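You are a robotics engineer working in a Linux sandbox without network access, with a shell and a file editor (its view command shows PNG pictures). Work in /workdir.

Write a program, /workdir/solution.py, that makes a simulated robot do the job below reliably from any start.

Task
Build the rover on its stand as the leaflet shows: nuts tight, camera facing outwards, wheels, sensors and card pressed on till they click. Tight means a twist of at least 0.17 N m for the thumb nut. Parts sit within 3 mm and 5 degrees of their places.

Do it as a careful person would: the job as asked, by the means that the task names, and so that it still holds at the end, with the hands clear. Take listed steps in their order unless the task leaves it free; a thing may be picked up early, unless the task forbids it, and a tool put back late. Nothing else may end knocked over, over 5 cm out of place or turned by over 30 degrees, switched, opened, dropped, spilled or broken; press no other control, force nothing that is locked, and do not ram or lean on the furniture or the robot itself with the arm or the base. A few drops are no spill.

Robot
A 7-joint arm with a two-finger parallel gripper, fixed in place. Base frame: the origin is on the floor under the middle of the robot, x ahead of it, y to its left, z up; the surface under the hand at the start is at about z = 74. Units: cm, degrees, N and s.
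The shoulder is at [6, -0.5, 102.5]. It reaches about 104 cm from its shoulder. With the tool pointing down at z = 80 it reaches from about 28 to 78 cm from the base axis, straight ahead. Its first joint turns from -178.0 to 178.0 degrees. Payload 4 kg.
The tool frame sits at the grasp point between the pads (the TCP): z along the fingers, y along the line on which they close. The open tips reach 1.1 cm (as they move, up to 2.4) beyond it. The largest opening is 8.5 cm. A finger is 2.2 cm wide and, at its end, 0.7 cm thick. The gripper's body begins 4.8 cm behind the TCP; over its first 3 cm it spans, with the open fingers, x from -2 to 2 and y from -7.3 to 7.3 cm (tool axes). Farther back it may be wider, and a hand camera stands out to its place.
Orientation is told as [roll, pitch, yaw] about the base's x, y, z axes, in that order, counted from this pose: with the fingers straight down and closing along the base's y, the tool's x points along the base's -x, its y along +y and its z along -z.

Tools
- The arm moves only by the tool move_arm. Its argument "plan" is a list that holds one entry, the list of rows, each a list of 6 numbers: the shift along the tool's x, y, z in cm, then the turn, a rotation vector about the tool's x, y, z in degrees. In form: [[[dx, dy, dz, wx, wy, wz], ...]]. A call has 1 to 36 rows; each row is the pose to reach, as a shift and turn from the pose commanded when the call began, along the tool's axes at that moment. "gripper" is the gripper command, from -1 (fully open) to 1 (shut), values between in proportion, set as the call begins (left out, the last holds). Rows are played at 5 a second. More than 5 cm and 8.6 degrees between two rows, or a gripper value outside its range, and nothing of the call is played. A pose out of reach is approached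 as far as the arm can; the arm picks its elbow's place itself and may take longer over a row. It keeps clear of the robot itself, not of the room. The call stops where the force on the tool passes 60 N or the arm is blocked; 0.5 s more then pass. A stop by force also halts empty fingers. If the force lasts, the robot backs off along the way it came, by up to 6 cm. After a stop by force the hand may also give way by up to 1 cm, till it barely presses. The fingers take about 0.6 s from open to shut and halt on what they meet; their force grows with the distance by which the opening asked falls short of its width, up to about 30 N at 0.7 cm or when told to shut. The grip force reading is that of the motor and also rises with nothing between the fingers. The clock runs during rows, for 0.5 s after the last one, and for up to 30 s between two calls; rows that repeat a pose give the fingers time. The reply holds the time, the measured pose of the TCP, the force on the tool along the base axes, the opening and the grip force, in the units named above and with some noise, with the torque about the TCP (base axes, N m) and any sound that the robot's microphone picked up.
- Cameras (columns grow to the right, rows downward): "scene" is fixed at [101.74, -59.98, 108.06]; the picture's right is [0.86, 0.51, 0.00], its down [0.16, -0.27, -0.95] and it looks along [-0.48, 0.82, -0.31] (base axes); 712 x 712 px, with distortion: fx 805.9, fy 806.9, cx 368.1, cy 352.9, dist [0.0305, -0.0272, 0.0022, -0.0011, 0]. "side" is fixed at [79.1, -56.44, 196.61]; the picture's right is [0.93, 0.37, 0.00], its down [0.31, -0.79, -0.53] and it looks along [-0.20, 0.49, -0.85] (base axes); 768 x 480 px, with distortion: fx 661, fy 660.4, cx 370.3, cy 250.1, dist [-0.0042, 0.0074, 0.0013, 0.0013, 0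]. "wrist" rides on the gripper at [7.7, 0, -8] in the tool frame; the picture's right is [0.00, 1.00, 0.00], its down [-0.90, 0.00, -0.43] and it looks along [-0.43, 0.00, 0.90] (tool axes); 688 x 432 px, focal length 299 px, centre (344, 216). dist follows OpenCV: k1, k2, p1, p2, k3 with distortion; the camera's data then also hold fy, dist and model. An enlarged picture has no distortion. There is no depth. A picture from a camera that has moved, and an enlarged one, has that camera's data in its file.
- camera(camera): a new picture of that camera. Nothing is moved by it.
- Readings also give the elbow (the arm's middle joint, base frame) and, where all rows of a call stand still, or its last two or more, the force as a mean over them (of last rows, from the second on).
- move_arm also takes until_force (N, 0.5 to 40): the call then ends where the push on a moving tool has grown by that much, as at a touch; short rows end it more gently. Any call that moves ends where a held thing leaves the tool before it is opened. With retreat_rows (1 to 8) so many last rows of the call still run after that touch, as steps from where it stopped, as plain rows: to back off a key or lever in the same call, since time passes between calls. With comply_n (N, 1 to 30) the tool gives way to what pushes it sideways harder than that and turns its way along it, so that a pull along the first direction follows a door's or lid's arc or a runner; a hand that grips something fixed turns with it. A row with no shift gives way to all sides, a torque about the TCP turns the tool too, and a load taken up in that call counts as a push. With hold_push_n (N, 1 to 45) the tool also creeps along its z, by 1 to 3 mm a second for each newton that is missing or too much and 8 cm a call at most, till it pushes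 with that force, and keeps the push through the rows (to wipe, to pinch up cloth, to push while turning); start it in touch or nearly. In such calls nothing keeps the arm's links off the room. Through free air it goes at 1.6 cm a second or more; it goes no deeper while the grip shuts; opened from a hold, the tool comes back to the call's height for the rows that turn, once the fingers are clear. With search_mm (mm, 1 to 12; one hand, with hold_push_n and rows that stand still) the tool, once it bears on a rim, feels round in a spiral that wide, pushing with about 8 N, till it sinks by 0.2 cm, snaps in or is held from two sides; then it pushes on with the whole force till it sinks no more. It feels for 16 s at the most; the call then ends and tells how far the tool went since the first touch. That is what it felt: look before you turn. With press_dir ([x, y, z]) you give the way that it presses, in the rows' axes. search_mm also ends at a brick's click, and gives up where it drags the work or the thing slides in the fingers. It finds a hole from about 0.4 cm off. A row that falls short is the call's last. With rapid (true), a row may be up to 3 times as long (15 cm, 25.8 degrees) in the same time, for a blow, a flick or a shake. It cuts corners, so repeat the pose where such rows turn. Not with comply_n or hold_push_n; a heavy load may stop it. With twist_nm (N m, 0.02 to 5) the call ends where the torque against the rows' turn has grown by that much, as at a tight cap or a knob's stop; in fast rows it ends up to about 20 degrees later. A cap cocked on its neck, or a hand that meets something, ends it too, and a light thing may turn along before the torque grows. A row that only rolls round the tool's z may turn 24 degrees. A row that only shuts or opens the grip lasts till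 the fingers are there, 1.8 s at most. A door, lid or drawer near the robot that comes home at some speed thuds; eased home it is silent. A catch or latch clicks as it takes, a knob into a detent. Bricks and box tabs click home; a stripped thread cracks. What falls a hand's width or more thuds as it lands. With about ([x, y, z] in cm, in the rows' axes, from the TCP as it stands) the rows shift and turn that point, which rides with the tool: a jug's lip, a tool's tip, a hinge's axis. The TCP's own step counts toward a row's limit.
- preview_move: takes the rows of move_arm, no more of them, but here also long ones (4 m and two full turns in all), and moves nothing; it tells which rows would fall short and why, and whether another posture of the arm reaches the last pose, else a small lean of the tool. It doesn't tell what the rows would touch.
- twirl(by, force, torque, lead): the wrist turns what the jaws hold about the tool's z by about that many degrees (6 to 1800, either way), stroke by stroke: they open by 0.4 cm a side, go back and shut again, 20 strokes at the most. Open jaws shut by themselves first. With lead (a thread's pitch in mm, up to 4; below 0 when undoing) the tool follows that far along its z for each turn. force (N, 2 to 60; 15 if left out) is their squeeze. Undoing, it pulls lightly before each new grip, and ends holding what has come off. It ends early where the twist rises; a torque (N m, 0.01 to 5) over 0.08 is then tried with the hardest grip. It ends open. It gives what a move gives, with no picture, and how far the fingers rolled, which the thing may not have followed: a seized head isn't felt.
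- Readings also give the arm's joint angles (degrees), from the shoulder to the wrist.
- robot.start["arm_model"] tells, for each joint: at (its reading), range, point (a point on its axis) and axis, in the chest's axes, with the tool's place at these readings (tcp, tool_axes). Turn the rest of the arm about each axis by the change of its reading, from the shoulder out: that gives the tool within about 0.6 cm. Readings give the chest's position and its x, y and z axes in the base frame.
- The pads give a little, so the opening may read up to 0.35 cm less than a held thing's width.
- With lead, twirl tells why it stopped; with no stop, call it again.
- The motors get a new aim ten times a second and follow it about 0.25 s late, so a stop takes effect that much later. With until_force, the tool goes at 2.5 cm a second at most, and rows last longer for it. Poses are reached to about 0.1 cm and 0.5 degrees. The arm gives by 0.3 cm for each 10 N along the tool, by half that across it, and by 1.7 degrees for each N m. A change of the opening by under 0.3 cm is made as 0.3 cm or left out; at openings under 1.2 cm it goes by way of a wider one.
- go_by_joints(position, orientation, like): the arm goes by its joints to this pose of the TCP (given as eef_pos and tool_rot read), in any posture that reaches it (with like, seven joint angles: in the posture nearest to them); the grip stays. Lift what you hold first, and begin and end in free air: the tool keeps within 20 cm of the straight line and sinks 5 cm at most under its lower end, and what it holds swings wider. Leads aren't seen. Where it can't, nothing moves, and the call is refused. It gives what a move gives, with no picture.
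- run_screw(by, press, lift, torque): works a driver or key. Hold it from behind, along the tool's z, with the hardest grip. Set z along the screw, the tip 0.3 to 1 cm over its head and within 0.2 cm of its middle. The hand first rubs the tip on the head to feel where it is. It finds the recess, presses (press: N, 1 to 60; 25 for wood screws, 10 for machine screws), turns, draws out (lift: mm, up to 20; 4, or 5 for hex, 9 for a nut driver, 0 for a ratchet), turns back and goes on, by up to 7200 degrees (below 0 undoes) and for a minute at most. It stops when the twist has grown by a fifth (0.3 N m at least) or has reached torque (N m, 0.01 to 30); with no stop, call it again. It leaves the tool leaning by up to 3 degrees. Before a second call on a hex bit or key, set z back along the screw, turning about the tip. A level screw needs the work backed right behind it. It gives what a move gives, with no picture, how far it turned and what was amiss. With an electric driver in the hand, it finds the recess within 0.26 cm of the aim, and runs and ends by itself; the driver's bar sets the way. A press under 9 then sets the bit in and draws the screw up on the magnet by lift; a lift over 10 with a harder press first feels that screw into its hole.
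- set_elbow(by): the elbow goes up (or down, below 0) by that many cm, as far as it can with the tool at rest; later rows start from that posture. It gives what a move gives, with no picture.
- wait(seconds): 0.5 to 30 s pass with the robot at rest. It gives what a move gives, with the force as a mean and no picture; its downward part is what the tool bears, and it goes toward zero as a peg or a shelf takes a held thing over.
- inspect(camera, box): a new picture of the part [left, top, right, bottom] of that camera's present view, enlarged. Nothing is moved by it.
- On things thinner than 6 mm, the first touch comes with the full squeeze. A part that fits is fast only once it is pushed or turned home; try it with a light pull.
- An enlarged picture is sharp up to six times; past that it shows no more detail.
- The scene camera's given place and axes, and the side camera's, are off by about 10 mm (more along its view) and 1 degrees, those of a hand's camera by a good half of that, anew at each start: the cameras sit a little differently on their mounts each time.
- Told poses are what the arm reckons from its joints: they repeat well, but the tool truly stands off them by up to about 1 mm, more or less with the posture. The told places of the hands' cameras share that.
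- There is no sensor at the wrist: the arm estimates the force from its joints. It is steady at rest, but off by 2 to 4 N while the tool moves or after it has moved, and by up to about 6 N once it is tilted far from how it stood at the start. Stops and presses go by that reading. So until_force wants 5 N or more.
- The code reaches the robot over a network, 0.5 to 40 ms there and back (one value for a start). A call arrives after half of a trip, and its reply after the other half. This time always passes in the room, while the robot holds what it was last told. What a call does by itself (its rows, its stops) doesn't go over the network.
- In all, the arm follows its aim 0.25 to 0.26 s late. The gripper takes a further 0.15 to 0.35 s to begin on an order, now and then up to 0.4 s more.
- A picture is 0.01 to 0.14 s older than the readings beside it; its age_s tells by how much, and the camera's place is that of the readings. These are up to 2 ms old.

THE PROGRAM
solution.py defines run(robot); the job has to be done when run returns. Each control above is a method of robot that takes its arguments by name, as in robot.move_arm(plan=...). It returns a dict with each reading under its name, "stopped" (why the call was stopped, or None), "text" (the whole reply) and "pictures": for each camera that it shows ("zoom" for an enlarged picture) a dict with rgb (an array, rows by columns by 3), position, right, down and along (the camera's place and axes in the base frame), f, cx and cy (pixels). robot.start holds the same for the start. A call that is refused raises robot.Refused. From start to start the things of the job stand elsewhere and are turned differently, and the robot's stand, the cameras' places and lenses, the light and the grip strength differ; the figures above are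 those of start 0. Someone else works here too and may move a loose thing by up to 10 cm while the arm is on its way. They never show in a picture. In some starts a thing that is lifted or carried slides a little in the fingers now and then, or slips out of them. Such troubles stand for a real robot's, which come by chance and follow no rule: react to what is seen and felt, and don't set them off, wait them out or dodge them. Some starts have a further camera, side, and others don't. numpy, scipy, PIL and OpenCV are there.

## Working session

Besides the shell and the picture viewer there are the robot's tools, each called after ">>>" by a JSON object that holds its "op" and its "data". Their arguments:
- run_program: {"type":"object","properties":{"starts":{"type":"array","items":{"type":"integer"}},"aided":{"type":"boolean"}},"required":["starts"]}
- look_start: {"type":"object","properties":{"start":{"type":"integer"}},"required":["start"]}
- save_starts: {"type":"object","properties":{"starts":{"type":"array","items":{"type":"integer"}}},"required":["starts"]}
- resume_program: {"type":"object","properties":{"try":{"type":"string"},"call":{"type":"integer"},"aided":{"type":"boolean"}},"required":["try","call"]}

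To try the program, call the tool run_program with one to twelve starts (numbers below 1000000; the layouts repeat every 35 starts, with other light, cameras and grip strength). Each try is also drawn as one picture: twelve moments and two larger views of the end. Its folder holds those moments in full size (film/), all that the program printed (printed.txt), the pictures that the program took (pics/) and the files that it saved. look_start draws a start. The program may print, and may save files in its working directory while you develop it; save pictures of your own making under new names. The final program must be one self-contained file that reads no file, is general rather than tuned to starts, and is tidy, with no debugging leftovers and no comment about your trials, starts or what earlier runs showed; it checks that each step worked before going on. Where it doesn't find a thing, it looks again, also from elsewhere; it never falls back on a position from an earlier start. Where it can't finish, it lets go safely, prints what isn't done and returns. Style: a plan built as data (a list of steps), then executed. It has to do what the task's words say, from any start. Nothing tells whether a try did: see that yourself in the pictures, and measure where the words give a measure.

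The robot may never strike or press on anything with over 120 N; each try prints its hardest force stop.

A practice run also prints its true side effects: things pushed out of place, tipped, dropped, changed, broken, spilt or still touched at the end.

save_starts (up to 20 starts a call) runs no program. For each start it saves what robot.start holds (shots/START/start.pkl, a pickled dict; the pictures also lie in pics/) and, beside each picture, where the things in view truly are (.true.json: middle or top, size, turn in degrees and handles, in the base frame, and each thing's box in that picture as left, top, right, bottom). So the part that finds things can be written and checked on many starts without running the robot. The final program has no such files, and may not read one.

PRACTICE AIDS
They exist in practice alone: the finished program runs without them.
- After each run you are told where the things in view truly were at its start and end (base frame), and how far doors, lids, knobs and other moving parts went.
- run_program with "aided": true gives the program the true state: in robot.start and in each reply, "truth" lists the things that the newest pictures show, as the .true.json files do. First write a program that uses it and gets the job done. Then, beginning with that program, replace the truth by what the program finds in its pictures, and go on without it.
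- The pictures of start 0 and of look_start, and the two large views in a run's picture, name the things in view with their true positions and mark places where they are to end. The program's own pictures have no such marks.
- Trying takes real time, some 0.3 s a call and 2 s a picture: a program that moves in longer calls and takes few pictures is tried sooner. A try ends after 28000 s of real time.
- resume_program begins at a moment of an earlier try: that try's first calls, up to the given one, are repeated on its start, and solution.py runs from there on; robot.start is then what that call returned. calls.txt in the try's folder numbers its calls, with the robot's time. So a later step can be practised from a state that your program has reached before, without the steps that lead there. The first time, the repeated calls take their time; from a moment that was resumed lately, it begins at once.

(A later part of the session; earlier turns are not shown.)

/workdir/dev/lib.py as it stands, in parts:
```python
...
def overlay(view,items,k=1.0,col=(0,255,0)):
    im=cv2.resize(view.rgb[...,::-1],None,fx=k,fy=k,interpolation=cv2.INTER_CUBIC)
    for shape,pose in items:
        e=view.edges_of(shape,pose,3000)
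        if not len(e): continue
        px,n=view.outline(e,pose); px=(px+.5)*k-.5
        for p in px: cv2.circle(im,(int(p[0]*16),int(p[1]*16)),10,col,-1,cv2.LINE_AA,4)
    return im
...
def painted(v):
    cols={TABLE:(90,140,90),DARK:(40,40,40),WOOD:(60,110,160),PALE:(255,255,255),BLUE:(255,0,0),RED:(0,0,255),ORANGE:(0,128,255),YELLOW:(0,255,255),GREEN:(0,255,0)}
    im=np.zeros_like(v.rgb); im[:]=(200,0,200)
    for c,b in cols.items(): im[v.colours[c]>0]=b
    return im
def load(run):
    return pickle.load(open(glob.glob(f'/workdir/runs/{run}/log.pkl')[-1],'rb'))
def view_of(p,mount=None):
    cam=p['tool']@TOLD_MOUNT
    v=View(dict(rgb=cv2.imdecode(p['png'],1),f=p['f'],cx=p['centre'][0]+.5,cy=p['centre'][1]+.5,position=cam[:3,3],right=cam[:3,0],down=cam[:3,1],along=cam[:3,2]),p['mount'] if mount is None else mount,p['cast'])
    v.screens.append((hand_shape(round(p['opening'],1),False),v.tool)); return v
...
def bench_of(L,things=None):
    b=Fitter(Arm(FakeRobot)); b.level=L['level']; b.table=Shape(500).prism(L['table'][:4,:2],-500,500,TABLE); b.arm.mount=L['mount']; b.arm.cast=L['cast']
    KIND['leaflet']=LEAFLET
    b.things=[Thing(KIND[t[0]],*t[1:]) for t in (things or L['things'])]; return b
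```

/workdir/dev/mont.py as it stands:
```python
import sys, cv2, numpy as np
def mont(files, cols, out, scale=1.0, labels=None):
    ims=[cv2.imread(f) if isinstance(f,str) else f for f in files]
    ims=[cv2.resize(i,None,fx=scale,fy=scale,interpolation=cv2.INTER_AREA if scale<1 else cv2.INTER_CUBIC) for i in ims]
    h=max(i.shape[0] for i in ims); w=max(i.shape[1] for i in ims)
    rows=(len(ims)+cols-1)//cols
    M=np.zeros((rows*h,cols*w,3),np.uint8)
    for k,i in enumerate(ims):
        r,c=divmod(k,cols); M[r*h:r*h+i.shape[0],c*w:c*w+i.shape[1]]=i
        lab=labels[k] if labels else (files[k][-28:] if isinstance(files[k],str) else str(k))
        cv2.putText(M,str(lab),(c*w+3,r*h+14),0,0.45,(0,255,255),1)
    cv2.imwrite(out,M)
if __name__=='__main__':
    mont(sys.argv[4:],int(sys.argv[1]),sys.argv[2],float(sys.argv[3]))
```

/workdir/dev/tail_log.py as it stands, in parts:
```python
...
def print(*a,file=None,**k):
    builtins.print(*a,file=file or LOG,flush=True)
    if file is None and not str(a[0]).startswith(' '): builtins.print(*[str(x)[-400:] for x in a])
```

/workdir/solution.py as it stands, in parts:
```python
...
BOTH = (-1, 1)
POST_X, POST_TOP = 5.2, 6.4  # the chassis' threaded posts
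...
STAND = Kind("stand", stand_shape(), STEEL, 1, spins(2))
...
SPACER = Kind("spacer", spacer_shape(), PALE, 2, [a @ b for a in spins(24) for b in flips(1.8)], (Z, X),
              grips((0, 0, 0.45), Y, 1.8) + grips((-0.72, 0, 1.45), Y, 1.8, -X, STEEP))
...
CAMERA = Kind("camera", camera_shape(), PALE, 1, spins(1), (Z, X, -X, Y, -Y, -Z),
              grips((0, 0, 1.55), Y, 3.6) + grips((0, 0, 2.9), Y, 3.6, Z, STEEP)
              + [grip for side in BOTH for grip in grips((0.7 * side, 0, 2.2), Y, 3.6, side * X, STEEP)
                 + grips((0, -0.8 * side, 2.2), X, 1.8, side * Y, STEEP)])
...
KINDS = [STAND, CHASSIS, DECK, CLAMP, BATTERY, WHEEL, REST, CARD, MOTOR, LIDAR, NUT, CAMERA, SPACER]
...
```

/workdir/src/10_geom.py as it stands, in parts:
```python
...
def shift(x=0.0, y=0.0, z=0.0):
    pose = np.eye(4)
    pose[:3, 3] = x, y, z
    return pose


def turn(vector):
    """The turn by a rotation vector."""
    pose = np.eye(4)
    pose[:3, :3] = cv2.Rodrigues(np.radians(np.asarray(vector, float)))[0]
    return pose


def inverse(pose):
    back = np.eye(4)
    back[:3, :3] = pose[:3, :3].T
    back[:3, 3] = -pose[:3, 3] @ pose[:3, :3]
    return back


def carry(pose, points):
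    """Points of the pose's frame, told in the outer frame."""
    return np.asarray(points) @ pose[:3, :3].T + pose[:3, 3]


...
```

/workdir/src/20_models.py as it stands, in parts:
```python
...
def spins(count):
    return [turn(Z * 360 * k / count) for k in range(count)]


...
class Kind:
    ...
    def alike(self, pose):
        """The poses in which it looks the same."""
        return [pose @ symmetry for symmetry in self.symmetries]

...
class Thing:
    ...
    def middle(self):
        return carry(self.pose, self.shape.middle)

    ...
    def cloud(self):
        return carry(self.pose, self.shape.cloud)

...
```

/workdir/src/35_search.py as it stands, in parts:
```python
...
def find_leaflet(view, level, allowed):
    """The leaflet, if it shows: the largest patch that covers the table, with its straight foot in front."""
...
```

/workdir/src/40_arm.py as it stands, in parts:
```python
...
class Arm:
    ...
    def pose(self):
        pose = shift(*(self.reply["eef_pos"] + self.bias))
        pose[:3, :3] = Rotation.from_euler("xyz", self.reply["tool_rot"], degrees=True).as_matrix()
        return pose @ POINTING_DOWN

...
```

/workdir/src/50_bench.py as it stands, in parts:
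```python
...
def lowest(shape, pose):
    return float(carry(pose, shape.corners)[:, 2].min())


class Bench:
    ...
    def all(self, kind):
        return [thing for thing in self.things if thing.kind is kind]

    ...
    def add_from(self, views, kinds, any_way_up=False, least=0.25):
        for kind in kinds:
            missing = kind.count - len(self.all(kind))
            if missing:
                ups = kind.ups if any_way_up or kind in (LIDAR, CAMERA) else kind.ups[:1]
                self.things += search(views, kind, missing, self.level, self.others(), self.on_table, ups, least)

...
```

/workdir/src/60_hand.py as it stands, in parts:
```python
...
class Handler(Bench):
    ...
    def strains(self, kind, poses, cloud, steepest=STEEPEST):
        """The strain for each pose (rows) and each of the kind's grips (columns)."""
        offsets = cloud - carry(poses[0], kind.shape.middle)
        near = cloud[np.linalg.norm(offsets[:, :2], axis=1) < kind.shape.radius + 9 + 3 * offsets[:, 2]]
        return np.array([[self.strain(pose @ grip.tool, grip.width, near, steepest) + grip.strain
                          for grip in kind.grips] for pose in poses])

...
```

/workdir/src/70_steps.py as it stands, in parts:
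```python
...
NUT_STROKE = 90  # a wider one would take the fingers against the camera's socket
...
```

```bash
cd /workdir; cat src/70_steps.py; cat dev/tail_log.py dev/tail_a.py dev/t1.py dev/lib.py
```

```text
# ---------------------------------------------------------------- fitting the parts

NUT_STROKE = 90  # a wider one would take the fingers against the camera's socket
NUT_TORQUE = 0.33  # N m: well over the 0.17 asked for, as the wrist's reading is rough
NUT_PITCH = 1  # mm


@dataclass
class Step:
    title: str
    action: str  # the method of Fitter that takes the part home
    kind: Kind
    base: Kind  # the part in whose frame the seats are told
    seats: list  # poses that are all right
    stroke: float  # how far before its seat the part enters
    way: tuple = (0, 0, -1)  # the direction in which it goes home, in the base's frame
    steepest: float = STEEPEST


class Fitter(Handler):
    """Carries out the steps of the plan."""

    def seats(self, step):
        return [self.all(step.base)[0].pose @ seat for seat in step.seats]

    def in_the_way(self, thing):
        """Whether the loose part lies where the rover would hinder the hand from taking it."""
        rover = Thing(ROVER, self.all(STAND)[0].pose)
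        distance = rover.distance(thing.cloud * (1, 1, 0) + (self.level + 4) * Z).min()
        if thing.fitted or thing.kind is CHASSIS or not thing.kind.grips or distance > 10:
            return False
        now, then = (self.strains(thing.kind, thing.kind.alike(thing.pose), cloud).min()
                     for cloud in (rover.cloud[:0], rover.cloud))
        return distance < 1 or then > now + 1.5

    def make_room(self):
        for _ in range(20):
            things = [thing for thing in self.things if self.in_the_way(thing)]
            if not things:
                return
            self.set_aside(min(things, key=self.least_strain))

    def fetch(self, step):
        """Takes up a loose part for the step, the nearest to the stand first, in a grip with which it can be fitted."""
        stand = self.all(STAND)[0]
        for _ in range(6):
            loose = [thing for thing in self.all(step.kind) if not thing.fitted]
            if not loose:
                raise Trouble(f"no {step.kind.name} was found")
            thing = min(loose, key=lambda thing: stand.distance(thing.middle[None] * (1, 1, 0) + self.level * Z)[0])
            if self.take(thing, self.strains(step.kind, self.seats(step), self.cloud(thing), step.steepest).min(0)):
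                return
        raise Trouble(f"the {step.kind.name} could not be taken up")

    def line_up(self, step):
        """Brings the held part to just before its seat; gives the tool's pose with the part home, and the way there."""
        arm, base, cloud = self.arm, self.all(step.base)[0], self.cloud()
        strains = [self.strain(seat @ inverse(self.in_hand), self.width - 0.1, cloud) for seat in self.seats(step)]
        if np.isinf(min(strains)):
            raise Trouble(f"the {step.kind.name} sits badly in the fingers")
        seat, way = step.seats[int(np.argmin(strains))], base.pose[:3, :3] @ unit(step.way)
        self.travel(shift(*-way * (step.stroke + 1.4)) @ base.pose @ seat @ inverse(self.in_hand))
        if not self.check_grasp():
            raise Trouble(f"the {step.kind.name} can't be made out in the fingers")
        view = self.look(base.cloud, 0.5, [base])
        seen, score = refitted([view], base, (0.1, 0.1, 0.03, 0.02, 0.02, 0.3), None)
        if score < 0.2 or apart(seen, base.pose)[0] > 0.35:
            seen = base.pose
        home = seen @ seat @ inverse(self.in_hand)
        before = shift(*-way * (step.stroke + 0.25)) @ home
        self.move(before, 0.4, until_force=6)
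        arm.trim(before, 0.04, way)
        return home, way

    def shortfall(self, home, way):
        return (home[:3, 3] - self.arm.pose[:3, 3]) @ way

    def enter(self, home, way, depth):
        """Moves the part on till it touches; if that is more than depth before home, it feels for the opening."""
        arm = self.arm
        arm.line(shift(*way * 0.1) @ home, 0.15, until_force=6)
        if self.shortfall(home, way) > depth and self.is_holding():
            arm.follow([arm.aim] * 2, hold_push_n=9, search_mm=2.5, press_dir=(way @ home[:3, :3]).tolist())
            arm.line(shift(*way * 1.5) @ arm.aim, 0.15, until_force=6)
        return self.shortfall(home, way) < depth and self.is_holding()

    def lay(self, step, home, way):
        return self.enter(home, way, 0.25)

    def press(self, step, home, way):
        arm, clicks = self.arm, self.arm.clicks
        if self.enter(home, way, step.stroke - 0.35):
            for force in (28, 38):
                arm.line(shift(*way * force / 10) @ arm.aim, force / 190, until_force=force)
                if arm.clicks > clicks:
                    break
        return arm.clicks > clicks

    def screw(self, step, home, way):
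        """Starts the nut on its thread, spins it down in quick strokes and tightens it."""
        arm, seat, half = self.arm, home @ self.in_hand, NUT_STROKE // 2
        if not self.enter(home, way, step.stroke - 0.05):
            return False
        on_thread = shift(z=self.shortfall(home, way) - 0.08) @ seat
        angles = [*range(0, half, 7), *range(half, -half, -7)]
        arm.follow([on_thread @ turn(Z * angle) @ inverse(self.in_hand) for angle in angles], twist_nm=0.4)
        self.let_go()
        start = min((seat @ turn(Z * half) @ grip.tool for grip in NUT.grips if grip.tool[2, 2] < -0.999),
                    key=lambda tool: apart(tool, home)[1])
        self.move(start, 1)
        arm.trim(start, 0.05)
        rolls = np.linspace(-NUT_STROKE, NUT_STROKE, 9).clip(0)
        for sense, opening in itertools.islice(itertools.cycle([(1, self.width - 0.8), (-1, self.width + 0.8)]), 42):
            if not arm.follow([arm.aim @ turn(Z * sense * roll) for roll in rolls], opening, twist_nm=0.4):
                break
        arm.grip(self.width + 0.9)
        for _ in range(30):
            self.move(start, 1)
            if arm.call("twirl", by=NUT_STROKE, force=20, torque=NUT_TORQUE, lead=NUT_PITCH)["stopped"]:
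                break
        if "torque" not in str(arm.reply["stopped"]):
            raise Trouble("the nut does not get tight")
        return True

    def mount(self, step):
        thing = self.held
        for _ in range(4):
            home, way = self.line_up(step)
            if getattr(self, step.action)(step, home, way):
                break
            self.move(shift(*-way * (step.stroke + 1.4 - self.shortfall(home, way))) @ self.arm.aim, 0.4)
        else:
            raise Trouble(f"the {step.kind.name} does not go home")
        if self.held:
            self.let_go()
        self.lift_off(thing)
        self.verify(step, thing)

    def verify(self, step, thing):
        """Looks whether the part sits in its seat; in doubt, from other sides too."""
        seat = min(self.seats(step), key=lambda seat: apart(seat, thing.pose)[1])
        thing.pose, views = seat, []
        self.move(shift(z=0.6 * thing.shape.radius) @ self.arm.aim, 2, settle=1)
        for twist in (None, 60, -60):
            if twist is not None:
                self.travel(self.viewpoint(thing.middle, 6 + thing.shape.radius, twist))
            views.append(self.look(thing.cloud, 1, [thing]))
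            pose, score = refitted(views, thing)
            distance, angle = apart(*(at @ shift(*thing.shape.middle) for at in (pose, seat)))
            if score > 0.2 and distance < 0.3 and angle < 5:
                thing.pose, thing.fitted = pose, True
                return
        thing.pose = pose
        raise Trouble(f"the {step.kind.name} does not sit in its place")

    def persist(self, title, work, *arguments):
        """Tries the work a few times, each time with an empty hand and after looking for what has gone missing."""
        for _ in range(5):
            try:
                spot = self.arm.pose[:3, 3] * (1, 1, 0) + self.level * Z
                self.empty_hand()
                self.seek(spot)
                return work(*arguments)
            except Trouble as trouble:
                print(f"{title}: {trouble}")
        raise Trouble("it failed again and again")

    def do(self, step):
        self.fetch(step)
        self.mount(step)


CORNERS = list(itertools.product(BOTH, BOTH))
PLAN = [
    Step("chassis on the stand's pins", "lay", CHASSIS, STAND, CHASSIS.alike(shift(z=2.98)), 0.65),
    Step("battery in its bay", "lay", BATTERY, CHASSIS, BATTERY.alike(shift(z=0.4) @ turn(Z * 90)), 1.2),
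    *(Step("motor in its pocket", "lay", MOTOR, CHASSIS,
           [shift(end * POST_X, side * 4.1, 0.4) @ turn(Z * side * 90)], 1.3, (0, 0.12 * side, -1))
      for end, side in CORNERS),
    *(Step("clamp over its post", "lay", CLAMP, CHASSIS,
           CLAMP.alike(shift(end * POST_X, 0, 2.2) @ turn(Z * 90)), 3.8) for end in BOTH),
    *(Step("spacer over its post", "lay", SPACER, CHASSIS,
           SPACER.alike(shift(end * POST_X, 0, 3.4)), 3.0) for end in BOTH),
    Step("deck over the posts", "lay", DECK, CHASSIS, [shift(z=5.2) @ spin for spin in spins(2)], 1.2),
    *(Step("thumb nut tight on its post", "screw", NUT, DECK,
           [shift(end * POST_X, 0, 0.4) @ turn(Z * NUT_STROKE / 2) @ spin for spin in spins(2)], 0.8, steepest=5)
      for end in BOTH),
    Step("camera in its socket, facing outwards", "press", CAMERA, DECK, [shift(CAMERA_X, 0, 0.45)], 1.15),
    Step("card in its slot", "press", CARD, DECK,
         CARD.alike(shift(0, SLOT_Y, 2.5) @ turn(Z * 90) @ turn(Y * 90) @ shift(z=-0.54)), 0.9),
    Step("lidar in its socket", "press", LIDAR, DECK, LIDAR.alike(shift(z=0.52)), 1.1),
    *(Step("wheel on its shaft", "press", WHEEL, CHASSIS,
           WHEEL.alike(shift(end * POST_X, side * 5.5, 1.5) @ turn(X * side * -90)), 1.1, (0, -side, 0))
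      for end, side in CORNERS),
]

# ======== development only
import pickle, time, traceback
PICS=[]
def _overlay(view,items,col=(0,255,0)):
    im=view.rgb[...,::-1].copy()
    for shape,pose in items:
        e=view.edges_of(shape,pose,1500)
        if not len(e): continue
        for p in view.outline(e,pose)[0]: cv2.circle(im,(int(p[0]*16),int(p[1]*16)),8,col,-1,cv2.LINE_AA,4)
    return im
_look=Arm.look
def _look2(self,*a,**k):
    v=_look(self,*a,**k); v.index=len(PICS)
    PICS.append(dict(png=cv2.imencode('.png',v.rgb)[1],f=v.focal,centre=v.centre,tool=v.tool,mount=v.mount,cast=v.cast,opening=self.opening,clock=self.reply['clock']))
    return v
Arm.look=_look2
np.set_printoptions(precision=3,suppress=True,linewidth=200,legacy='1.25')
FITS=[]
_refitted=refitted
def refitted(views,thing,usual=LYING,unusual=FREE):
    pose,score=_refitted(views,thing,usual,unusual)
    who=traceback.extract_stack()[-2].name
    FITS.append(dict(who=who,pics=[v.index for v in views],kind=thing.kind.name,before=thing.pose.copy(),after=pose,score=score,things=[(t.kind.name,t.pose.copy()) for t in BENCH.things if t is not thing]))
    if who!='review' or score<0.25:
        print(f'  [{len(FITS)-1}] {who} {thing.kind.name} p{views[-1].index} {score:.2f}',step_between(thing.pose@shift(*thing.shape.middle),pose@shift(*thing.shape.middle)).round(2))
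        cv2.imwrite(f'fit{len(FITS)-1:03d}.jpg',_overlay(views[-1],[(thing.shape,pose)]))
    return pose,score
CALLS=open('moves.txt','w')
_call=Arm.call
def _call2(self,control,aim=None,**a):
    r=_call(self,control,aim,**a)
    who=[f.name for f in traceback.extract_stack()[:-1] if f.name not in('follow','line','move')][-1]
    r={k:v for k,v in r.items() if not k.startswith("stopped ")}
    print(r['clock'],who,control,{k:(len(v[0]) if k=='plan' else np.round(v,2).tolist()) for k,v in a.items()},'err',step_between(self.aim if aim is None else aim,self.pose).round(2),'F',r['contact_force'],'w',r['grip_width'],r['finger_force'],'j',np.round(r['joint angles']).astype(int).tolist(),
          {k:v for k,v in r.items() if v and k not in ('text','clock','eef_pos','tool_rot','contact_force','ft_torque','grip_width','finger_force','joint angles','elbow','chest position','chest axes','pictures','mean force',"joints allow a turn about the tool's z of",'truth')},file=CALLS,flush=True)
    return r
Arm.call=_call2
def dump(b):
    pickle.dump(dict(pics=PICS,fits=FITS,things=[(t.kind.name,t.pose,t.fitted) for t in b.things],level=b.level,table=b.table.corners,mount=b.arm.mount,cast=b.arm.cast,bias=b.arm.bias),open('log.pkl','wb'))
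STATES={}
def save_state(b,name):
    a=b.arm
    STATES[name]=dict(clock=a.reply['clock'],arm={k:copy.deepcopy(v) for k,v in vars(a).items() if k not in('robot','reply','whole_picture')},pic={k:a.whole_picture[k] for k in('f','cx','cy')},size=a.whole_picture['rgb'].shape,
        things=[(t.kind.name,t.pose.copy(),t.fitted) for t in b.things],held=b.things.index(b.held) if b.held else None,table=b.table.corners[:4,:2],
        bench={k:copy.deepcopy(v) for k,v in vars(b).items() if k not in('arm','things','held','table')})
    pickle.dump(STATES,open('states.pkl','wb'))
def load_state(robot,S):
    a=Arm.__new__(Arm); vars(a).update(S['arm']); a.robot,a.reply=robot,robot.start; a.whole_picture=dict(S['pic'],rgb=np.zeros(S['size'],np.uint8))
    b=Fitter(a); vars(b).update(S['bench']); K={k.name:k for k in KINDS+[LEAFLET]}
    b.things=[Thing(K[n],p,f) for n,p,f in S['things']]; b.held=None if S['held'] is None else b.things[S['held']]; b.table=Shape(500).prism(S['table'],-500,500,TABLE)
    return b
def extra(r):
    return [l[:100] for l in r['text'].split('\n') if not l.startswith(('clock','eef','tool_','contact_','ft_','grip_','finger_','joint','elbow','chest','mean'))]
def _wrap(name):
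    f=getattr(Fitter,name)
    def g(self,step,home,way):
        c=self.arm.clicks; r=f(self,step,home,way)
        print('   ',name,r,'short',round(self.shortfall(home,way),2),'clicks',self.arm.clicks-c,'t',self.arm.reply['clock'],'lean',round(angle_between(home[:3,2],-Z)))
        return r
    setattr(Fitter,name,g)
for _n in ('lay','press','screw'): _wrap(_n)
import builtins
LOG=open('log.txt','w')
def print(*a,file=None,**k):
    builtins.print(*a,file=file or LOG,flush=True)
    if file is None and not str(a[0]).startswith(' '): builtins.print(*[str(x)[-400:] for x in a])
def run(robot):
    global BENCH
    t=time.time()
    if 'STATE' in globals(): b=BENCH=load_state(robot,STATE); arm=b.arm
    else: arm=Arm(robot); b=BENCH=Fitter(arm)
    try:
        if FROM<-1:
            b.survey(); save_state(b,-1)
            print(' ',step_between(TOLD_MOUNT,arm.mount),round(b.level,3),' '.join(f'{t.kind.name[:3]}{t.score:.2f}' for t in b.things))
        if FROM<0: b.persist('room',b.make_room); save_state(b,0)
        for i,step in list(enumerate(PLAN))[max(0,FROM):TO]:
            print(' ==',i,step.title,arm.reply['clock']); b.persist(step.title,b.do,step); save_state(b,i+1)
        print('ALL DONE',round(time.time()-t))
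    except Trouble as e: print('FAILED',e)
    except Exception: print(traceback.format_exc())
    dump(b)
from lib import *
for s in (35,36,37,39,40,41):
    L=load(f'021_start{s}'); S=pickle.load(open(f'../runs/021_start{s}/states.pkl','rb'))[0]; b=bench_of(L,S['things']); t0=time.time()
    print(s,[(t.kind.name,carry(inverse(b.all(STAND)[0].pose),t.middle)[:2].round(1).tolist(),round(b.least_strain(t),1)) for t in b.things if b.in_the_way(t)],round(time.time()-t0,1),[(t.kind.name,round(b.least_strain(t),1)) for t in b.things if t.kind.grips and b.least_strain(t)>4])
    if s==36:
        b.things=b.all(STAND); v=view_of(L['pics'][2],L['mount']); b.things+=find_leaflet(v,b.level,b.on_table); b.add_from([view_of(p) for p in L['pics'][9:16]],KINDS,False,.3); print(' '.join(f'{t.kind.name[:3]}{t.score:.2f}' for t in b.things[1:]))
import glob,sys,pickle,json,time
sys.path.insert(0,'/workdir/dev')
for _f in sorted(glob.glob('/workdir/src/*.py')):
    exec(compile(open(_f).read(),_f,'exec'),globals())
from mont import mont
np.set_printoptions(precision=3,suppress=True,linewidth=160)
def overlay(view,items,k=1.0,col=(0,255,0)):
    im=cv2.resize(view.rgb[...,::-1],None,fx=k,fy=k,interpolation=cv2.INTER_CUBIC)
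    for shape,pose in items:
        e=view.edges_of(shape,pose,3000)
        if not len(e): continue
        px,n=view.outline(e,pose); px=(px+.5)*k-.5
        for p in px: cv2.circle(im,(int(p[0]*16),int(p[1]*16)),10,col,-1,cv2.LINE_AA,4)
    return im
def ortho(view,pose,z,xr,yr,k=50):
    xs=np.arange(xr[0],xr[1],1/k); ys=np.arange(yr[1],yr[0],-1/k)
    P=np.stack([*np.meshgrid(xs,ys),np.full((len(ys),len(xs)),z)],-1)
    px=view.project(carry(pose,P)).astype(np.float32)
    im=cv2.remap(view.rgb[...,::-1].copy(),px[...,0],px[...,1],cv2.INTER_CUBIC); o=im.copy()
    for x in range(int(np.ceil(xr[0])),int(xr[1])+1):
        u=int(round((x-xr[0])*k)); cv2.line(o,(u,0),(u,len(ys)),(0,255,0),1); cv2.putText(o,str(x),(u+2,len(ys)-3),0,.4,(0,0,255)); cv2.putText(im,str(x),(u+2,len(ys)-3),0,.4,(0,0,255))
    for y in range(int(np.ceil(yr[0])),int(yr[1])+1):
        u=int(round((yr[1]-y)*k)); cv2.line(o,(0,u),(len(xs),u),(0,255,0),1); cv2.putText(o,str(y),(2,u-2),0,.4,(0,0,255)); cv2.putText(im,str(y),(2,u-2),0,.4,(0,0,255))
    return cv2.addWeighted(im,.75,o,.25,0)
def truth_poses(n,when=None):
    """name -> list of poses from the truth of layout n"""
    t=json.load(open(f'/workdir/shots/{n%35}/pics/000_wrist.true.json'))['things']; out={}
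    for th in t:
        nm={'rover chassis':'chassis','gear motor':'motor','battery pack':'battery','motor clamp':'clamp','deck spacer':'spacer','rover deck':'deck','rover wheel':'wheel','thumb nut':'nut'}[th['name']]
        out.setdefault(nm,[]).append(shift(*th['centre'][:2],74)@turn(Z*th['yaw']))
    return out
def painted(v):
    cols={TABLE:(90,140,90),DARK:(40,40,40),WOOD:(60,110,160),PALE:(255,255,255),BLUE:(255,0,0),RED:(0,0,255),ORANGE:(0,128,255),YELLOW:(0,255,255),GREEN:(0,255,0)}
    im=np.zeros_like(v.rgb); im[:]=(200,0,200)
    for c,b in cols.items(): im[v.colours[c]>0]=b
    return im
def load(run):
    return pickle.load(open(glob.glob(f'/workdir/runs/{run}/log.pkl')[-1],'rb'))
def view_of(p,mount=None):
    cam=p['tool']@TOLD_MOUNT
    v=View(dict(rgb=cv2.imdecode(p['png'],1),f=p['f'],cx=p['centre'][0]+.5,cy=p['centre'][1]+.5,position=cam[:3,3],right=cam[:3,0],down=cam[:3,1],along=cam[:3,2]),p['mount'] if mount is None else mount,p['cast'])
    v.screens.append((hand_shape(round(p['opening'],1),False),v.tool)); return v
KIND={k.name:k for k in KINDS}
class FakeRobot:
    start=pickle.load(open('/workdir/shots/0/start.pkl','rb'))
def bench_of(L,things=None):
    b=Fitter(Arm(FakeRobot)); b.level=L['level']; b.table=Shape(500).prism(L['table'][:4,:2],-500,500,TABLE); b.arm.mount=L['mount']; b.arm.cast=L['cast']
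    KIND['leaflet']=LEAFLET
    b.things=[Thing(KIND[t[0]],*t[1:]) for t in (things or L['things'])]; return b
```

```bash
cd /workdir; cat src/30_vision.py src/35_search.py
```

```text
# ---------------------------------------------------------------- fitting models to pictures

TOLD_MOUNT = np.array([[0, -0.90256, -0.43056, 7.7], [1, 0, 0, 0], [0, -0.43056, 0.90256, -8], [0, 0, 0, 1]])


class View:
    """A picture of the hand camera, the tool's pose for it and the camera's mount on the tool."""

    def __init__(self, picture, mount, cast=None):
        self.rgb = picture["rgb"]
        self.focal, self.centre = picture["f"], np.array([picture["cx"], picture["cy"]]) - 0.5
        self.size = np.array(self.rgb.shape[1::-1])
        told = shift(*picture["position"])
        told[:3, :3] = Rotation.from_matrix(np.c_[picture["right"], picture["down"], picture["along"]]).as_matrix()
        self.tool, self.mount = told @ inverse(TOLD_MOUNT), mount
        self.screens = []  # (shape, pose) of what may stand in the way of the sight
        self.smooth = cv2.GaussianBlur(self.rgb.astype(np.float32), (0, 0), 0.8)
        tones = np.log(self.smooth + 30)
        vivid = 1.7 * tones - 0.7 * tones.mean(2, keepdims=True)
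        self.slopes = [cv2.Sobel(vivid, cv2.CV_32F, dx, 1 - dx, scale=1 / 8) for dx in (1, 0)]
        self.grain = max(0.004, float(np.median(np.linalg.norm(self.slopes[0][::4, ::4], axis=2))))
        self.cast = cast or self.table_hue()

    def hues(self):
        """Warmth, greenness and brightness of each pixel."""
        red, green, blue = cv2.split(np.log(self.smooth + 8))
        return red - blue, green - (red + blue) / 2, np.maximum(np.maximum(red, green), blue)

    def table_hue(self):
        """Warmth and greenness of the beige table, by which all colours are judged."""
        warm, green, bright = self.hues()
        beige = (warm > 0.1) & (warm < 0.4) & (abs(green - 0.045) < 0.04) & (bright > np.median(bright) - 0.3)
        return (float(np.median(warm[beige])), float(np.median(green[beige]))) if beige.any() else (0.2, 0.04)

    def colours(self):
        """For each of the kit's colours, the pixels that may have it."""
        warm, green, bright = self.hues()
        warm, green, bright = warm - self.cast[0], green - self.cast[1], bright - np.percentile(bright, 80)
        grey = (warm > -0.4) & (warm < -0.06) & (abs(green + 0.03) < 0.07)
        dark = (bright < -0.95) & (abs(warm + 0.1) < 0.6) & (green < 0.12) | grey & (bright < -0.3)
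        return np.stack([
            warm < -0.38,
            (green < -0.13) & (warm > 0.1),
            (warm > 0.5) & (green > -0.1) & (green < 0.17 * warm),
            (warm > 0.15) & (green > 0.1) & (green > 0.19 * warm) & (green < 0.8 * warm),
            (green > 0.1) & (green > warm + 0.1),
            dark,
            grey & (bright > -0.85),
            grey | dark,
            (warm > 0.1) & (warm < 0.65) & (abs(green) < 0.2 * warm) & (bright > -0.9),
            (abs(warm) < 0.075) & (abs(green) < 0.04) & (bright > -0.85),
        ]).astype(np.float32)

    def ridges(self):
        """For eight directions across an edge, how clearly each pixel lies on such an edge."""
        by_x, by_y = self.slopes
        xx, xy, yy = (by_x * by_x).sum(2), (by_x * by_y).sum(2), (by_y * by_y).sum(2)
        angles = np.arange(8, dtype=np.float32) * np.float32(np.pi / 8)
        steep = np.sqrt(np.abs([xx * c * c + 2 * xy * c * s + yy * s * s for c, s in zip(np.cos(angles), np.sin(angles))]))
        clear = np.maximum(steep - 1.5 * np.roll(steep, 4, 0) - self.grain, 0)
        return clear / (clear + 4 * self.grain + 0.016)

    @functools.lru_cache(maxsize=6)
    def widened_ridges(self, radius):
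        square = np.ones((2 * radius + 1,) * 2, np.uint8)
        return np.stack([cv2.blur(cv2.dilate(ridge, square), (radius | 1,) * 2) for ridge in self.ridges])

    @property
    def camera(self):
        return self.tool @ self.mount

    def pixels(self, seen):
        """Pixels of points that are told in the camera's frame."""
        return self.centre + self.focal * seen[..., :2] / np.maximum(seen[..., 2:], 0.5)

    def project(self, points):
        return self.pixels(carry(inverse(self.camera), points))

    def on_level(self, pixels, height):
        """Where the rays of the pixels meet a level plane."""
        flat = (np.asarray(pixels, float) - self.centre) / self.focal
        rays = np.concatenate([flat, np.ones_like(flat[..., :1])], -1) @ self.camera[:3, :3].T
        return self.camera[:3, 3] + rays * (height - self.camera[2, 3]) / np.minimum(rays[..., 2:], -0.05)

    def holds(self, pixels, border=2):
        return ((pixels > border) & (pixels < self.size - 1 - border)).all(-1)

    def sees(self, shape, pose, points):
        """Which of the shape's own points are in the picture and not hidden."""
        eye, placed = self.camera[:3, 3], carry(pose, points)
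        seen = self.holds(self.project(placed))
        seen[seen] = ~shape.hides(points[seen], carry(inverse(pose), eye))
        for screen, screen_pose in self.screens:
            back = inverse(screen_pose)
            seen[seen] = ~screen.hides(carry(back, placed[seen]), carry(back, eye), margin=0.04)
        return seen

    def edges_of(self, shape, pose, most=700):
        edges = shape.edges
        sight = unit(carry(inverse(pose), self.camera[:3, 3]) - edges[:, :3])
        first, second = (edges[:, 6:9] * sight).sum(1), (edges[:, 9:12] * sight).sum(1)
        edges = thinned(edges[np.where(edges[:, 12] > 0, first * second < 0, np.maximum(first, second) > 0.1)], most)
        return edges[self.sees(shape, pose, edges[:, :3])]

    def faces_of(self, shape, pose, most=300):
        faces = shape.faces
        sight = unit(carry(inverse(pose), self.camera[:3, 3]) - faces[:, :3])
        faces = thinned(faces[(faces[:, 3:6] * sight).sum(1) > 0.35], most)
        return faces[self.sees(shape, pose, faces[:, :3] + 0.05 * faces[:, 3:6])]

    def outline(self, edges, pose):
        """Pixels of edge samples and the picture's directions across them."""
        pixels = self.project(carry(pose, edges[:, :3]))
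        along = unit(self.project(carry(pose, edges[:, :3] + 0.01 * edges[:, 3:6])) - pixels)
        return pixels, along[:, ::-1] * (1, -1)


def thinned(rows, most):
    return rows if len(rows) <= most else rows[np.linspace(0, len(rows) - 1, most).astype(int)]


def sampled(image, pixels):
    grid = pixels.astype(np.float32)
    return cv2.remap(image, grid[..., 0], grid[..., 1], cv2.INTER_LINEAR, borderMode=cv2.BORDER_REPLICATE)


class EdgeMatch:
    """For each visible edge sample of a posed shape, the picture's edges within reach of it."""

    def __init__(self, view, shape, pose, reach):
        self.view, self.edges = view, view.edges_of(shape, pose)
        if not len(self.edges):
            self.edges = shape.edges[:1] * np.r_[np.ones(13), 0]
        self.scale = view.focal / max(3.0, carry(inverse(view.camera) @ pose, shape.middle)[2])
        self.origins, self.across = view.outline(self.edges, pose)
        span = int(np.clip(reach * self.scale, 3, 40)) + 1
        steps = np.arange(-span, span + 1)
        line = self.origins[:, None] + steps[:, None] * self.across[:, None]
        aside = 1.3 * (self.across[:, ::-1] * (1, -1))[:, None]
        by_x, by_y = (sum(sampled(slope, line + k * aside) for k in (-1, 0, 1)) / 3 for slope in view.slopes)
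        cos, sin = self.across[:, :1, None], self.across[:, 1:, None]
        steep = np.linalg.norm(by_x * cos + by_y * sin, axis=2)
        askew = np.linalg.norm(by_x * sin - by_y * cos, axis=2)[:, 1:-1]
        before, here, after = steep[:, :-2], steep[:, 1:-1], steep[:, 2:]
        clear = np.maximum(here - 1.5 * askew - view.grain, 0) * ((here >= before) & (here > after))
        places = steps[1:-1] + np.clip((after - before) / (2 * (2 * here - before - after) + 1e-9), -0.5, 0.5)
        best = np.argsort(-clear, axis=1)[:, :3]
        clear = np.take_along_axis(clear, best, 1)
        self.places = np.take_along_axis(places, best, 1)
        self.strengths = clear / (clear + 2 * view.grain + 0.008)

    def offsets(self, in_camera):
        """How far the samples have moved across their edges, for a pose told in the camera's frame."""
        return ((self.view.pixels(carry(in_camera, self.edges[:, :3])) - self.origins) * self.across).sum(1)

    def gaps(self, offsets, tolerance):
        """The way to each sample's likeliest edge, in pixels, and the trust in it."""
        gaps = self.places - offsets[:, None]
        trust = self.strengths * np.exp(-0.5 * (gaps / max(0.9, tolerance * self.scale)) ** 2)
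        pick = np.arange(len(gaps)), trust.argmax(1)
        return gaps[pick], trust[pick] * self.edges[:, 13]


def adjust(matches, in_cameras, values, spreads, tolerances):
    """Robust least squares over values, expected near zero; in_cameras(values) gives each match's pose."""
    def offsets(at):
        return [match.offsets(pose) for match, pose in zip(matches, in_cameras(at))]

    prior = np.diag(1 / np.square(spreads))
    base = np.concatenate(offsets(values))
    rates = np.stack([(np.concatenate(offsets(values + step)) - base) / 1e-3
                      for step in 1e-3 * np.eye(len(values))], 1)
    for tolerance in tolerances:
        gaps, trust = np.concatenate([match.gaps(now, tolerance) for match, now in zip(matches, offsets(values))], 1)
        weighted = rates.T * trust * 0.1
        values = values + np.linalg.solve(weighted @ rates + prior, weighted @ gaps - prior @ values)
    return values


LYING = (3, 3, 0.003, 0.02, 0.02, 30)  # spreads of a pose's six values
FREE = (3, 3, 3, 30, 30, 30)


def fit(views, shape, pose, spreads=LYING, reaches=(0.4, 0.2, 0.08)):
    """The pose near the given one whose edges agree best with the pictures."""
    centred, back = pose @ shift(*shape.middle), shift(*-shape.middle)
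    cameras = [inverse(view.camera) for view in views]
    step = np.zeros(6)
    for reach in reaches:
        matches = [EdgeMatch(view, shape, nudged(centred, step) @ back, reach) for view in views]
        step = adjust(matches, lambda at: [camera @ nudged(centred, at) @ back for camera in cameras],
                      step, spreads, reach * np.array([0.6, 0.6, 0.45, 0.35, 0.25, 0.25]))
    return nudged(centred, step) @ back


def edge_score(view, shape, pose, tolerance=0.04):
    """From 0 to 1: how much of the shape's visible outline the picture shows."""
    match = EdgeMatch(view, shape, pose, 2 * tolerance)
    trust = match.gaps(np.zeros(len(match.edges)), tolerance)[1]
    return float(trust.sum() / (match.edges[:, 13].sum() + 3))


# ---------------------------------------------------------------- finding things

def looked_up(maps, which, pixels):
    columns, rows = np.moveaxis(np.rint(pixels).astype(int), -1, 0)
    return maps[which, rows.clip(0, maps.shape[1] - 1), columns.clip(0, maps.shape[2] - 1)]


def colour_score(view, shape, pose):
    """From 0 to 1: how far the shape's visible faces have their colours in the picture."""
    faces = view.faces_of(shape, pose)
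    colours = faces[:, 6].astype(int)
    weights = np.bincount(colours)[colours] ** -0.5
    return float(weights @ looked_up(view.colours, colours, view.project(carry(pose, faces[:, :3]))) / (weights.sum() + 0.1))


def shown(view, thing):
    """The share of the thing that lies within the picture."""
    return float(view.holds(view.project(carry(thing.pose, thinned(thing.shape.cloud, 100)))).mean())


def likeness(views, thing):
    """From 0 to 1: how much the pictures look like the thing."""
    shares = np.array([shown(view, thing) for view in views]) ** 2
    scores = [edge_score(view, thing.shape, thing.pose) * colour_score(view, thing.shape, thing.pose) if share else 0
              for view, share in zip(views, shares)]
    return float(shares @ scores / (shares.sum() + 0.01))


def refitted(views, thing, usual=LYING, unusual=FREE):
    """The thing as the pictures show it; it is given the unusual freedom only if that fits clearly better."""
    tries = [Thing(thing.kind, fit(views, thing.shape, thing.pose, usual, (0.6, 0.3, 0.15, 0.07)))]
    tries += [Thing(thing.kind, fit(views, thing.shape, tries[0].pose, unusual, (reach, 0.3, 0.15, 0.07)))
              for reach in (0.3, 0.7) if unusual]
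    scores = [likeness(views, guess) for guess in tries]
    best = int(np.argmax(np.array(scores) - 0.08 * (np.arange(len(tries)) > 0)))
    pose = tries[best].pose
    if len(thing.kind.symmetries) > 4:
        pose = pose @ turn(Z * -step_between(np.eye(4), inverse(thing.pose) @ pose)[5])
    return pose, scores[best]


def coarse_mask(view, mask, level, known, allowed):
    """The mask at a quarter of its size, where it shows neither known things nor forbidden places; and its pixels."""
    mask = cv2.resize(mask, None, fx=0.25, fy=0.25, interpolation=cv2.INTER_AREA)
    pixels = 4 * np.indices(mask.shape[::-1]).T + 1.5
    for shape, pose in [(thing.shape, thing.pose) for thing in known] + view.screens:
        for piece in shape.pieces:
            corners = np.rint(view.project(carry(pose, piece)) / 4 - 0.4).astype(np.int32)
            cv2.fillConvexPoly(mask, cv2.convexHull(corners), 0)
    return mask * allowed(view.on_level(pixels.reshape(-1, 2), level)).reshape(mask.shape), pixels


def find_leaflet(view, level, allowed):
    """The leaflet, if it shows: the largest patch that covers the table, with its straight foot in front."""
    mask, pixels = coarse_mask(view, 1 - view.colours[TABLE], level, [], allowed)
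    mask = cv2.morphologyEx((mask > 0.5).astype(np.uint8), cv2.MORPH_OPEN, np.ones((5, 5)))
    borders = cv2.findContours(mask, cv2.RETR_EXTERNAL, cv2.CHAIN_APPROX_NONE)[0]
    if not borders:
        return []
    columns, rows = max(borders, key=cv2.contourArea)[:, 0].T
    border, feet = view.on_level(pixels[rows, columns], level), []
    for yaw in heading(border.mean(0)) + np.arange(-50, 50):
        frame = shift(*border.mean(0)) @ turn(Z * yaw)
        back, aside, _ = carry(inverse(frame), border).T
        feet += [(aside[abs(back - depth) < 0.7], frame @ shift(depth)) for depth in back[back < 0][::3]]
    aside, frame = max(feet, key=lambda foot: len(foot[0]))
    guesses = [Thing(LEAFLET, fit([view], LEAFLET.shape, frame @ shift(y=np.median(aside) + y), LYING, (2, 1, 0.5)))
               for y in (-6, -3, 0, 3, 6)]
    best = max(guesses, key=lambda guess: likeness([view], guess))
    best.score = likeness([view], best)
    return [best] if likeness([view], best) > 0.15 else []


def seeds(view, kind, level, known, allowed):
    """Places over the level where the picture has much of the kind's colour, with how much."""
    height = level + 1.3 * min(kind.shape.middle[2], 2)
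    scale = view.focal / norm(view.on_level(view.size / 2, height) - view.camera[:3, 3]) / 4
    mask, pixels = coarse_mask(view, view.colours[kind.colour], level, known, allowed)
    radius = kind.shape.radius * scale
    mask = cv2.GaussianBlur(mask, (0, 0), 0.25 * radius, borderType=cv2.BORDER_CONSTANT)
    for _ in range(12):
        _, most, _, pixel = cv2.minMaxLoc(mask)
        if most > 0.2:
            cv2.circle(mask, pixel, int(0.9 * radius) + 1, 0, -1)
            yield most, view, view.on_level(pixels[pixel[::-1]], height)


def matches_near(view, kind, up, spot, level, most=3):
    """The likeliest resting poses round a spot, by trying a grid of places and turns."""
    shape, pitch = kind.shape, kind.shape.radius / 9
    grid = np.c_[np.mgrid[-6:7, -6:7].reshape(2, -1).T * pitch, np.zeros(169)] @ view.camera[:3, :3]
    ridges = view.widened_ridges(round(0.6 * pitch * view.focal / norm(spot - view.camera[:3, 3])))
    repeats = sum(np.allclose(symmetry[:3, :3] @ up, up) for symmetry in kind.symmetries)
    found = []
    for yaw in range(0, 360 // repeats, 15 if repeats > 4 else 10):
        pose = shift(*spot[:2], level) @ turn(Z * yaw) @ kind.resting(up)
        edges, faces = view.edges_of(shape, pose, 160), view.faces_of(shape, pose, 90)
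        if len(edges) < 10 or len(faces) < 3:
            continue
        across, seen = view.outline(edges, pose)[1], inverse(view.camera) @ pose
        ways = np.rint(np.arctan2(across[:, 1], across[:, 0]) * 8 / np.pi).astype(int) % 8
        by_edges = looked_up(ridges, ways, view.pixels(carry(seen, edges[:, :3]) + grid[:, None]))
        by_colour = looked_up(view.colours, faces[:, 6].astype(int), view.pixels(carry(seen, faces[:, :3]) + grid[:, None]))
        scores = by_edges @ edges[:, 13] / edges[:, 13].sum() * by_colour.mean(1)
        found.append((scores.max(), yaw, shift(*view.camera[:3, :3] @ grid[scores.argmax()]) @ pose))
    chosen = []
    for score, yaw, pose in sorted(found, key=lambda entry: -entry[0]):
        if score > 0.2 and all(abs(wrapped((yaw - other) * repeats)) > 25 * repeats for other, _ in chosen):
            chosen.append((yaw, pose))
    reaches = np.geomspace(1.5 * pitch, max(0.15, 0.2 * pitch), 3)
    return [Thing(kind, fit([view], shape, pose, LYING, reaches)) for _, pose in chosen[:most]]


def clashes(thing, others):
    """Whether the thing would share its room with one of the others."""
    points = carry(thing.pose, thinned(thing.shape.cloud, 150))
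    return any(norm(thing.middle - other.middle) < thing.shape.radius + other.shape.radius
               and np.mean([other.distance(points - Z * drop) < 0.15 for drop in (0, 0.5, 1, 2)], 1).max() > 0.25
               for other in others)


def search(views, kind, count, level, known, allowed, ups, least):
    """Up to count things of a kind, at allowed places and apart from the known things; the likeliest first."""
    spots = sorted((seed for view in views for seed in seeds(view, kind, level, known, allowed)), key=lambda seed: -seed[0])
    scored, found = [], []
    for _, view, spot in spots[:14 + 6 * count]:
        for thing in (thing for up in ups for thing in matches_near(view, kind, up, spot, level)):
            if likeness([view], thing) > 0.7 * least and allowed(thing.middle[None])[0]:
                others = [other for other in views if other is view or shown(other, thing) > 0.7]
                scores = [likeness([other], Thing(kind, fit([other], kind.shape, thing.pose))) for other in others]
                scored.append((np.mean(scores) * max(shown(other, thing) for other in others) ** 0.3, thing))
    for score, thing in sorted(scored, key=lambda entry: -entry[0]):
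        if score > least and len(found) < count and not clashes(thing, known + found):
            thing.score = score
            found.append(thing)
    return found
```

```bash
cd /workdir; python - <<'E'
s=open('src/70_steps.py').read()
s=s.replace("""           [shift(end * POST_X, 0, 0.4) @ turn(Z * NUT_STROKE / 2) @ spin for spin in spins(2)], 0.8, steepest=5)
      for end in BOTH),""","""           [shift(end * POST_X, 0, 0.4) @ spin for spin in spins(2)], 0.8, steepest=5) for end in BOTH),""")
open('src/70_steps.py','w').write(s)
E
cd dev; cat > t2.py <<'E'
from lib import *
s=40
L=load(f'021_start{s}'); S=pickle.load(open(f'../runs/021_start{s}/states.pkl','rb'))[0]; b=bench_of(L,S['things'])
st=b.all(STAND)[0]
for t in b.things: print(t.kind.name,t.middle.round(1),carry(inverse(st.pose),t.middle).round(1),t.pose[:3,2].round(2), round(lowest(t.shape,t.pose)-b.level,2))
for t in b.all(SPACER):
    print(b.strains(t.kind,t.kind.alike(t.pose),b.cloud(t)).min(0))
    print(b.strains(t.kind,t.kind.alike(t.pose),b.cloud(t)[:0]).min(0))
E
python t2.py
```

```text
leaflet [64.3 54.9 87.8] [35.7  5.4 13.6] [-0.  0.  1.] -0.09
stand [42.9 25.9 75.8] [0.  0.  1.7] [ 0. -0.  1.] -0.0
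chassis [26.4 32.  77.2] [-7.4 16.   3.1] [0. 0. 1.] -0.0
deck [27.  57.5 74.9] [11.1 33.7  0.8] [-0. -0.  1.] -0.0
clamp [37.3 46.4 74.7] [10.5 18.5  0.6] [-0. -0.  1.] -0.0
clamp [46.7 52.4 74.7] [21.5 16.1  0.6] [0. 0. 1.] 0.0
battery [ 8.5 41.4 75.2] [-13.3  35.3   1.1] [0. 0. 1.] -0.01
wheel [65.8 27.8 75. ] [ 17.5 -14.8   0.9] [-0. -0.  1.] -0.0
wheel [58.9  0.6 75. ] [ -6.6 -29.1   0.9] [-0. -0.  1.] 0.0
wheel [75.9 -6.4 75. ] [  0.5 -46.1   0.9] [-0. -0.  1.] 0.0
wheel [78.  20.7 75. ] [ 21.1 -28.5   0.9] [-0. -0.  1.] 0.0
wooden rest [69.6 10.3 75. ] [  7.9 -29.9   0.9] [-0. -0.  1.] -0.0
card [64.9 -9.1 74.6] [ -9.2 -40.2   0.6] [ 0. -0.  1.] 0.0
motor [54.9 19.1 75.2] [  3.6 -13.3   1.1] [-0. -0.  1.] 0.01
motor [50.7 14.1 75.2] [ -2.8 -13.8   1.1] [-0. -0.  1.] 0.01
motor [61.5 12.3 75.2] [  3.5 -22.7   1.1] [-0. -0.  1.] 0.01
motor [39.3  7.4 75.2] [-15.6 -10.5   1.1] [-0. -0.  1.] 0.01
lidar [53.7 38.9 76.1] [16.9  1.6  2. ] [-0. -0.  1.] 0.0
thumb nut [56.4 26.5 74.7] [ 9.9 -9.1  0.6] [-0. -0.  1.] -0.0
thumb nut [48.  -2.  74.7] [-16.1 -23.3   0.7] [ 0. -0.  1.] -0.0
camera [12.1 85.6 75.3] [20.4 64.   1.1] [-0.7  -0.71 -0.  ] 0.01
spacer [-11.9  60.2  75. ] [-14.5  63.    0.9] [-0.71 -0.71  0.  ] -0.01
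spacer [55.2 75.3 75. ] [43.7 26.3  0.9] [ 0.71 -0.7   0.  ] -0.01
[  inf   inf   inf   inf   inf   inf   inf   inf   inf   inf   inf   inf   inf   inf   inf 4.369 3.349 3.258 2.099 2.008 1.006 1.007 2.007 2.101 3.257 3.35
 4.368   inf]
[  inf   inf   inf   inf   inf   inf   inf   inf   inf   inf   inf   inf   inf   inf   inf 4.369 3.349 3.258 2.099 2.008 1.006 1.007 2.007 2.101 3.257 3.35
 4.368   inf]
[inf inf inf inf inf inf inf inf inf inf inf inf inf inf inf inf inf inf inf inf inf inf inf inf inf inf inf inf]
[inf inf inf inf inf inf inf inf inf inf inf inf inf inf inf inf inf inf inf inf inf inf inf inf inf inf inf inf]
```

```bash
cd /workdir/dev; head -c 2500 ../runs/021_start40/log.txt; cat > t2.py <<'E'
from lib import *
s=40
L=load(f'021_start{s}'); S=pickle.load(open(f'../runs/021_start{s}/states.pkl','rb'))[0]; b=bench_of(L,S['things'])
print(S['clock'],[p['clock'] for p in L['pics'][:35]], L['cast'])
b.things=b.all(STAND); v=view_of(L['pics'][1],L['mount']); b.things+=find_leaflet(v,b.level,b.on_table)
n=sum(p['clock']<=S['clock'] for p in L['pics'])
vs=[view_of(p) for p in L['pics'][n-7:n]]
b.add_from(vs,KINDS,False,.3); print(' '.join(f'{t.kind.name[:3]}{t.score:.2f}' for t in b.things[1:]))
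for t in b.all(CAMERA)+b.all(SPACER): print(t.kind.name,t.middle)
ims=[]
for v in vs[2:5]: ims+=[overlay(v,[(t.shape,t.pose) for t in b.things]),painted(v)]
cv2.imwrite('/tmp/a.png',np.vstack([np.hstack(ims[i:i+2]) for i in (0,2,4)]))
E
python t2.py
```

```text
  [-0.138 -0.362  0.131 -0.192 -0.45  -0.075] 74.095 lea0.48 sta0.62 cha0.52 dec0.64 cla0.70 cla0.65 bat0.50 whe0.55 whe0.52 whe0.50 whe0.50 woo0.71 car0.68 mot0.39 mot0.39 mot0.36 mot0.32 lid0.54 thu0.65 thu0.62 cam0.25 spa0.26 spa0.22
 == 0 chassis on the stand's pins 91.9
  [5] take chassis p23 0.59 [ 0.01  0.01 -0.   -0.    0.   -0.  ]
  [6] pick chassis p24 0.56 [ 0.01  0.    0.   -0.    0.   -0.  ]
  [7] check_grasp chassis p25 0.64 [ 0.09 -0.   -0.06  0.14 -0.33  0.01]
  [8] line_up stand p26 0.64 [ 0.02  0.02 -0.   -0.    0.   -0.04]
    lay True short 0.1 clicks 0 t 117.3 lean 0
  [9] verify chassis p27 0.59 [-0.03 -0.05  0.   -0.    0.    0.1 ]
 == 1 battery in its bay 123.0
  [11] take battery p29 0.73 [ 0.01  0.01  0.   -0.    0.    0.07]
  [12] pick battery p30 0.66 [ 0.01  0.01  0.    0.   -0.    0.13]
  [13] check_grasp battery p31 0.62 [ 0.05 -0.   -0.05 -0.03 -2.45 -0.17]
  [14] line_up chassis p32 0.50 [ 0.03  0.05  0.02  0.   -0.   -0.01]
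    lay True short 0.14 clicks 0 t 148.8 lean 2
  [15] verify battery p33 0.65 [ 0.01  0.01  0.   -0.    0.    0.11]
 == 2 motor in its pocket 153.0
  [18] take motor p35 0.64 [ 0.01  0.    0.    0.   -0.    0.27]
  [19] pick motor p36 0.60 [-0.    0.    0.    0.   -0.   -0.05]
  [20] check_grasp motor p37 0.59 [ 0.08 -0.01 -0.   -0.01 -0.02 -0.11]
  [21] line_up chassis p38 0.52 [ 0.02  0.06  0.05  0.   -0.   -0.04]
    lay True short 0.04 clicks 0 t 177.6 lean 15
  [22] verify motor p39 0.58 [-0.02  0.1   0.   -0.    0.   -0.44]
 == 3 motor in its pocket 182.0
  [28] take motor p41 0.63 [ 0.01  0.    0.    0.   -0.    0.4 ]
  [29] pick motor p42 0.59 [ 0.    0.    0.   -0.   -0.    0.04]
  [30] check_grasp motor p43 0.60 [ 0.13 -0.02 -0.   -0.01  0.01  0.2 ]
  [31] line_up chassis p44 0.59 [0.02 0.04 0.02 0.   0.   0.06]
    lay False short 1.31 clicks 0 t 213.9 lean 15
  [32] check_grasp motor p45 0.61 [ 0.    0.   -0.    0.    0.01 -0.08]
  [33] line_up chassis p46 0.59 [0.02 0.01 0.02 0.   0.   0.06]
    lay True short -0.01 clicks 0 t 222.3 lean 15
  [34] verify motor p47 0.58 [ 0.07 -0.01  0.   -0.    0.   -0.6 ]
 == 4 motor in its pocket 226.3
  [38] take motor p49 0.57 [ 0.02 -0.01  0.    0.    0.   -0.32]
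  [39] pick motor p50 0.56 [ 0.   -0.    0.    0.    0.    0.02]
  [40] check_grasp motor p51 0.60 [ 0.04 -0.03 -0.    0.   -0.02 -0.03]
  [41] line_up chassis p52 0.50 [-0.01  0.04  0.04 -0.    0.   -0.03]
    lay True short 0.06 clicks 0 t 250.3 lean 15
  [42] verify motor p53 0.60 [ 0.01  91.9 [7.5, 9.8, 13.7, 17.7, 20.3, 24.3, 33.1, 35.7, 40.6, 42.9, 44.5, 46.8, 49.2, 50.8, 53.3, 79.4, 81.8, 83.3, 85.7, 88.0, 89.6, 91.9, 96.5, 96.5, 99.2, 110.4, 110.4, 123.0, 127.4, 127.4, 131.3, 141.5, 141.5, 153.0, 157.3] (0.248321533203125, 0.03483891487121582)
lea0.46 cha0.53 dec0.68 cla0.75 cla0.63 bat0.54 whe0.57 whe0.56 whe0.55 whe0.54 woo0.69 car0.58 mot0.50 mot0.48 mot0.40 mot0.39 lid0.54 thu0.69 thu0.59 cam0.53
camera [59.477 36.822 75.66 ]
```

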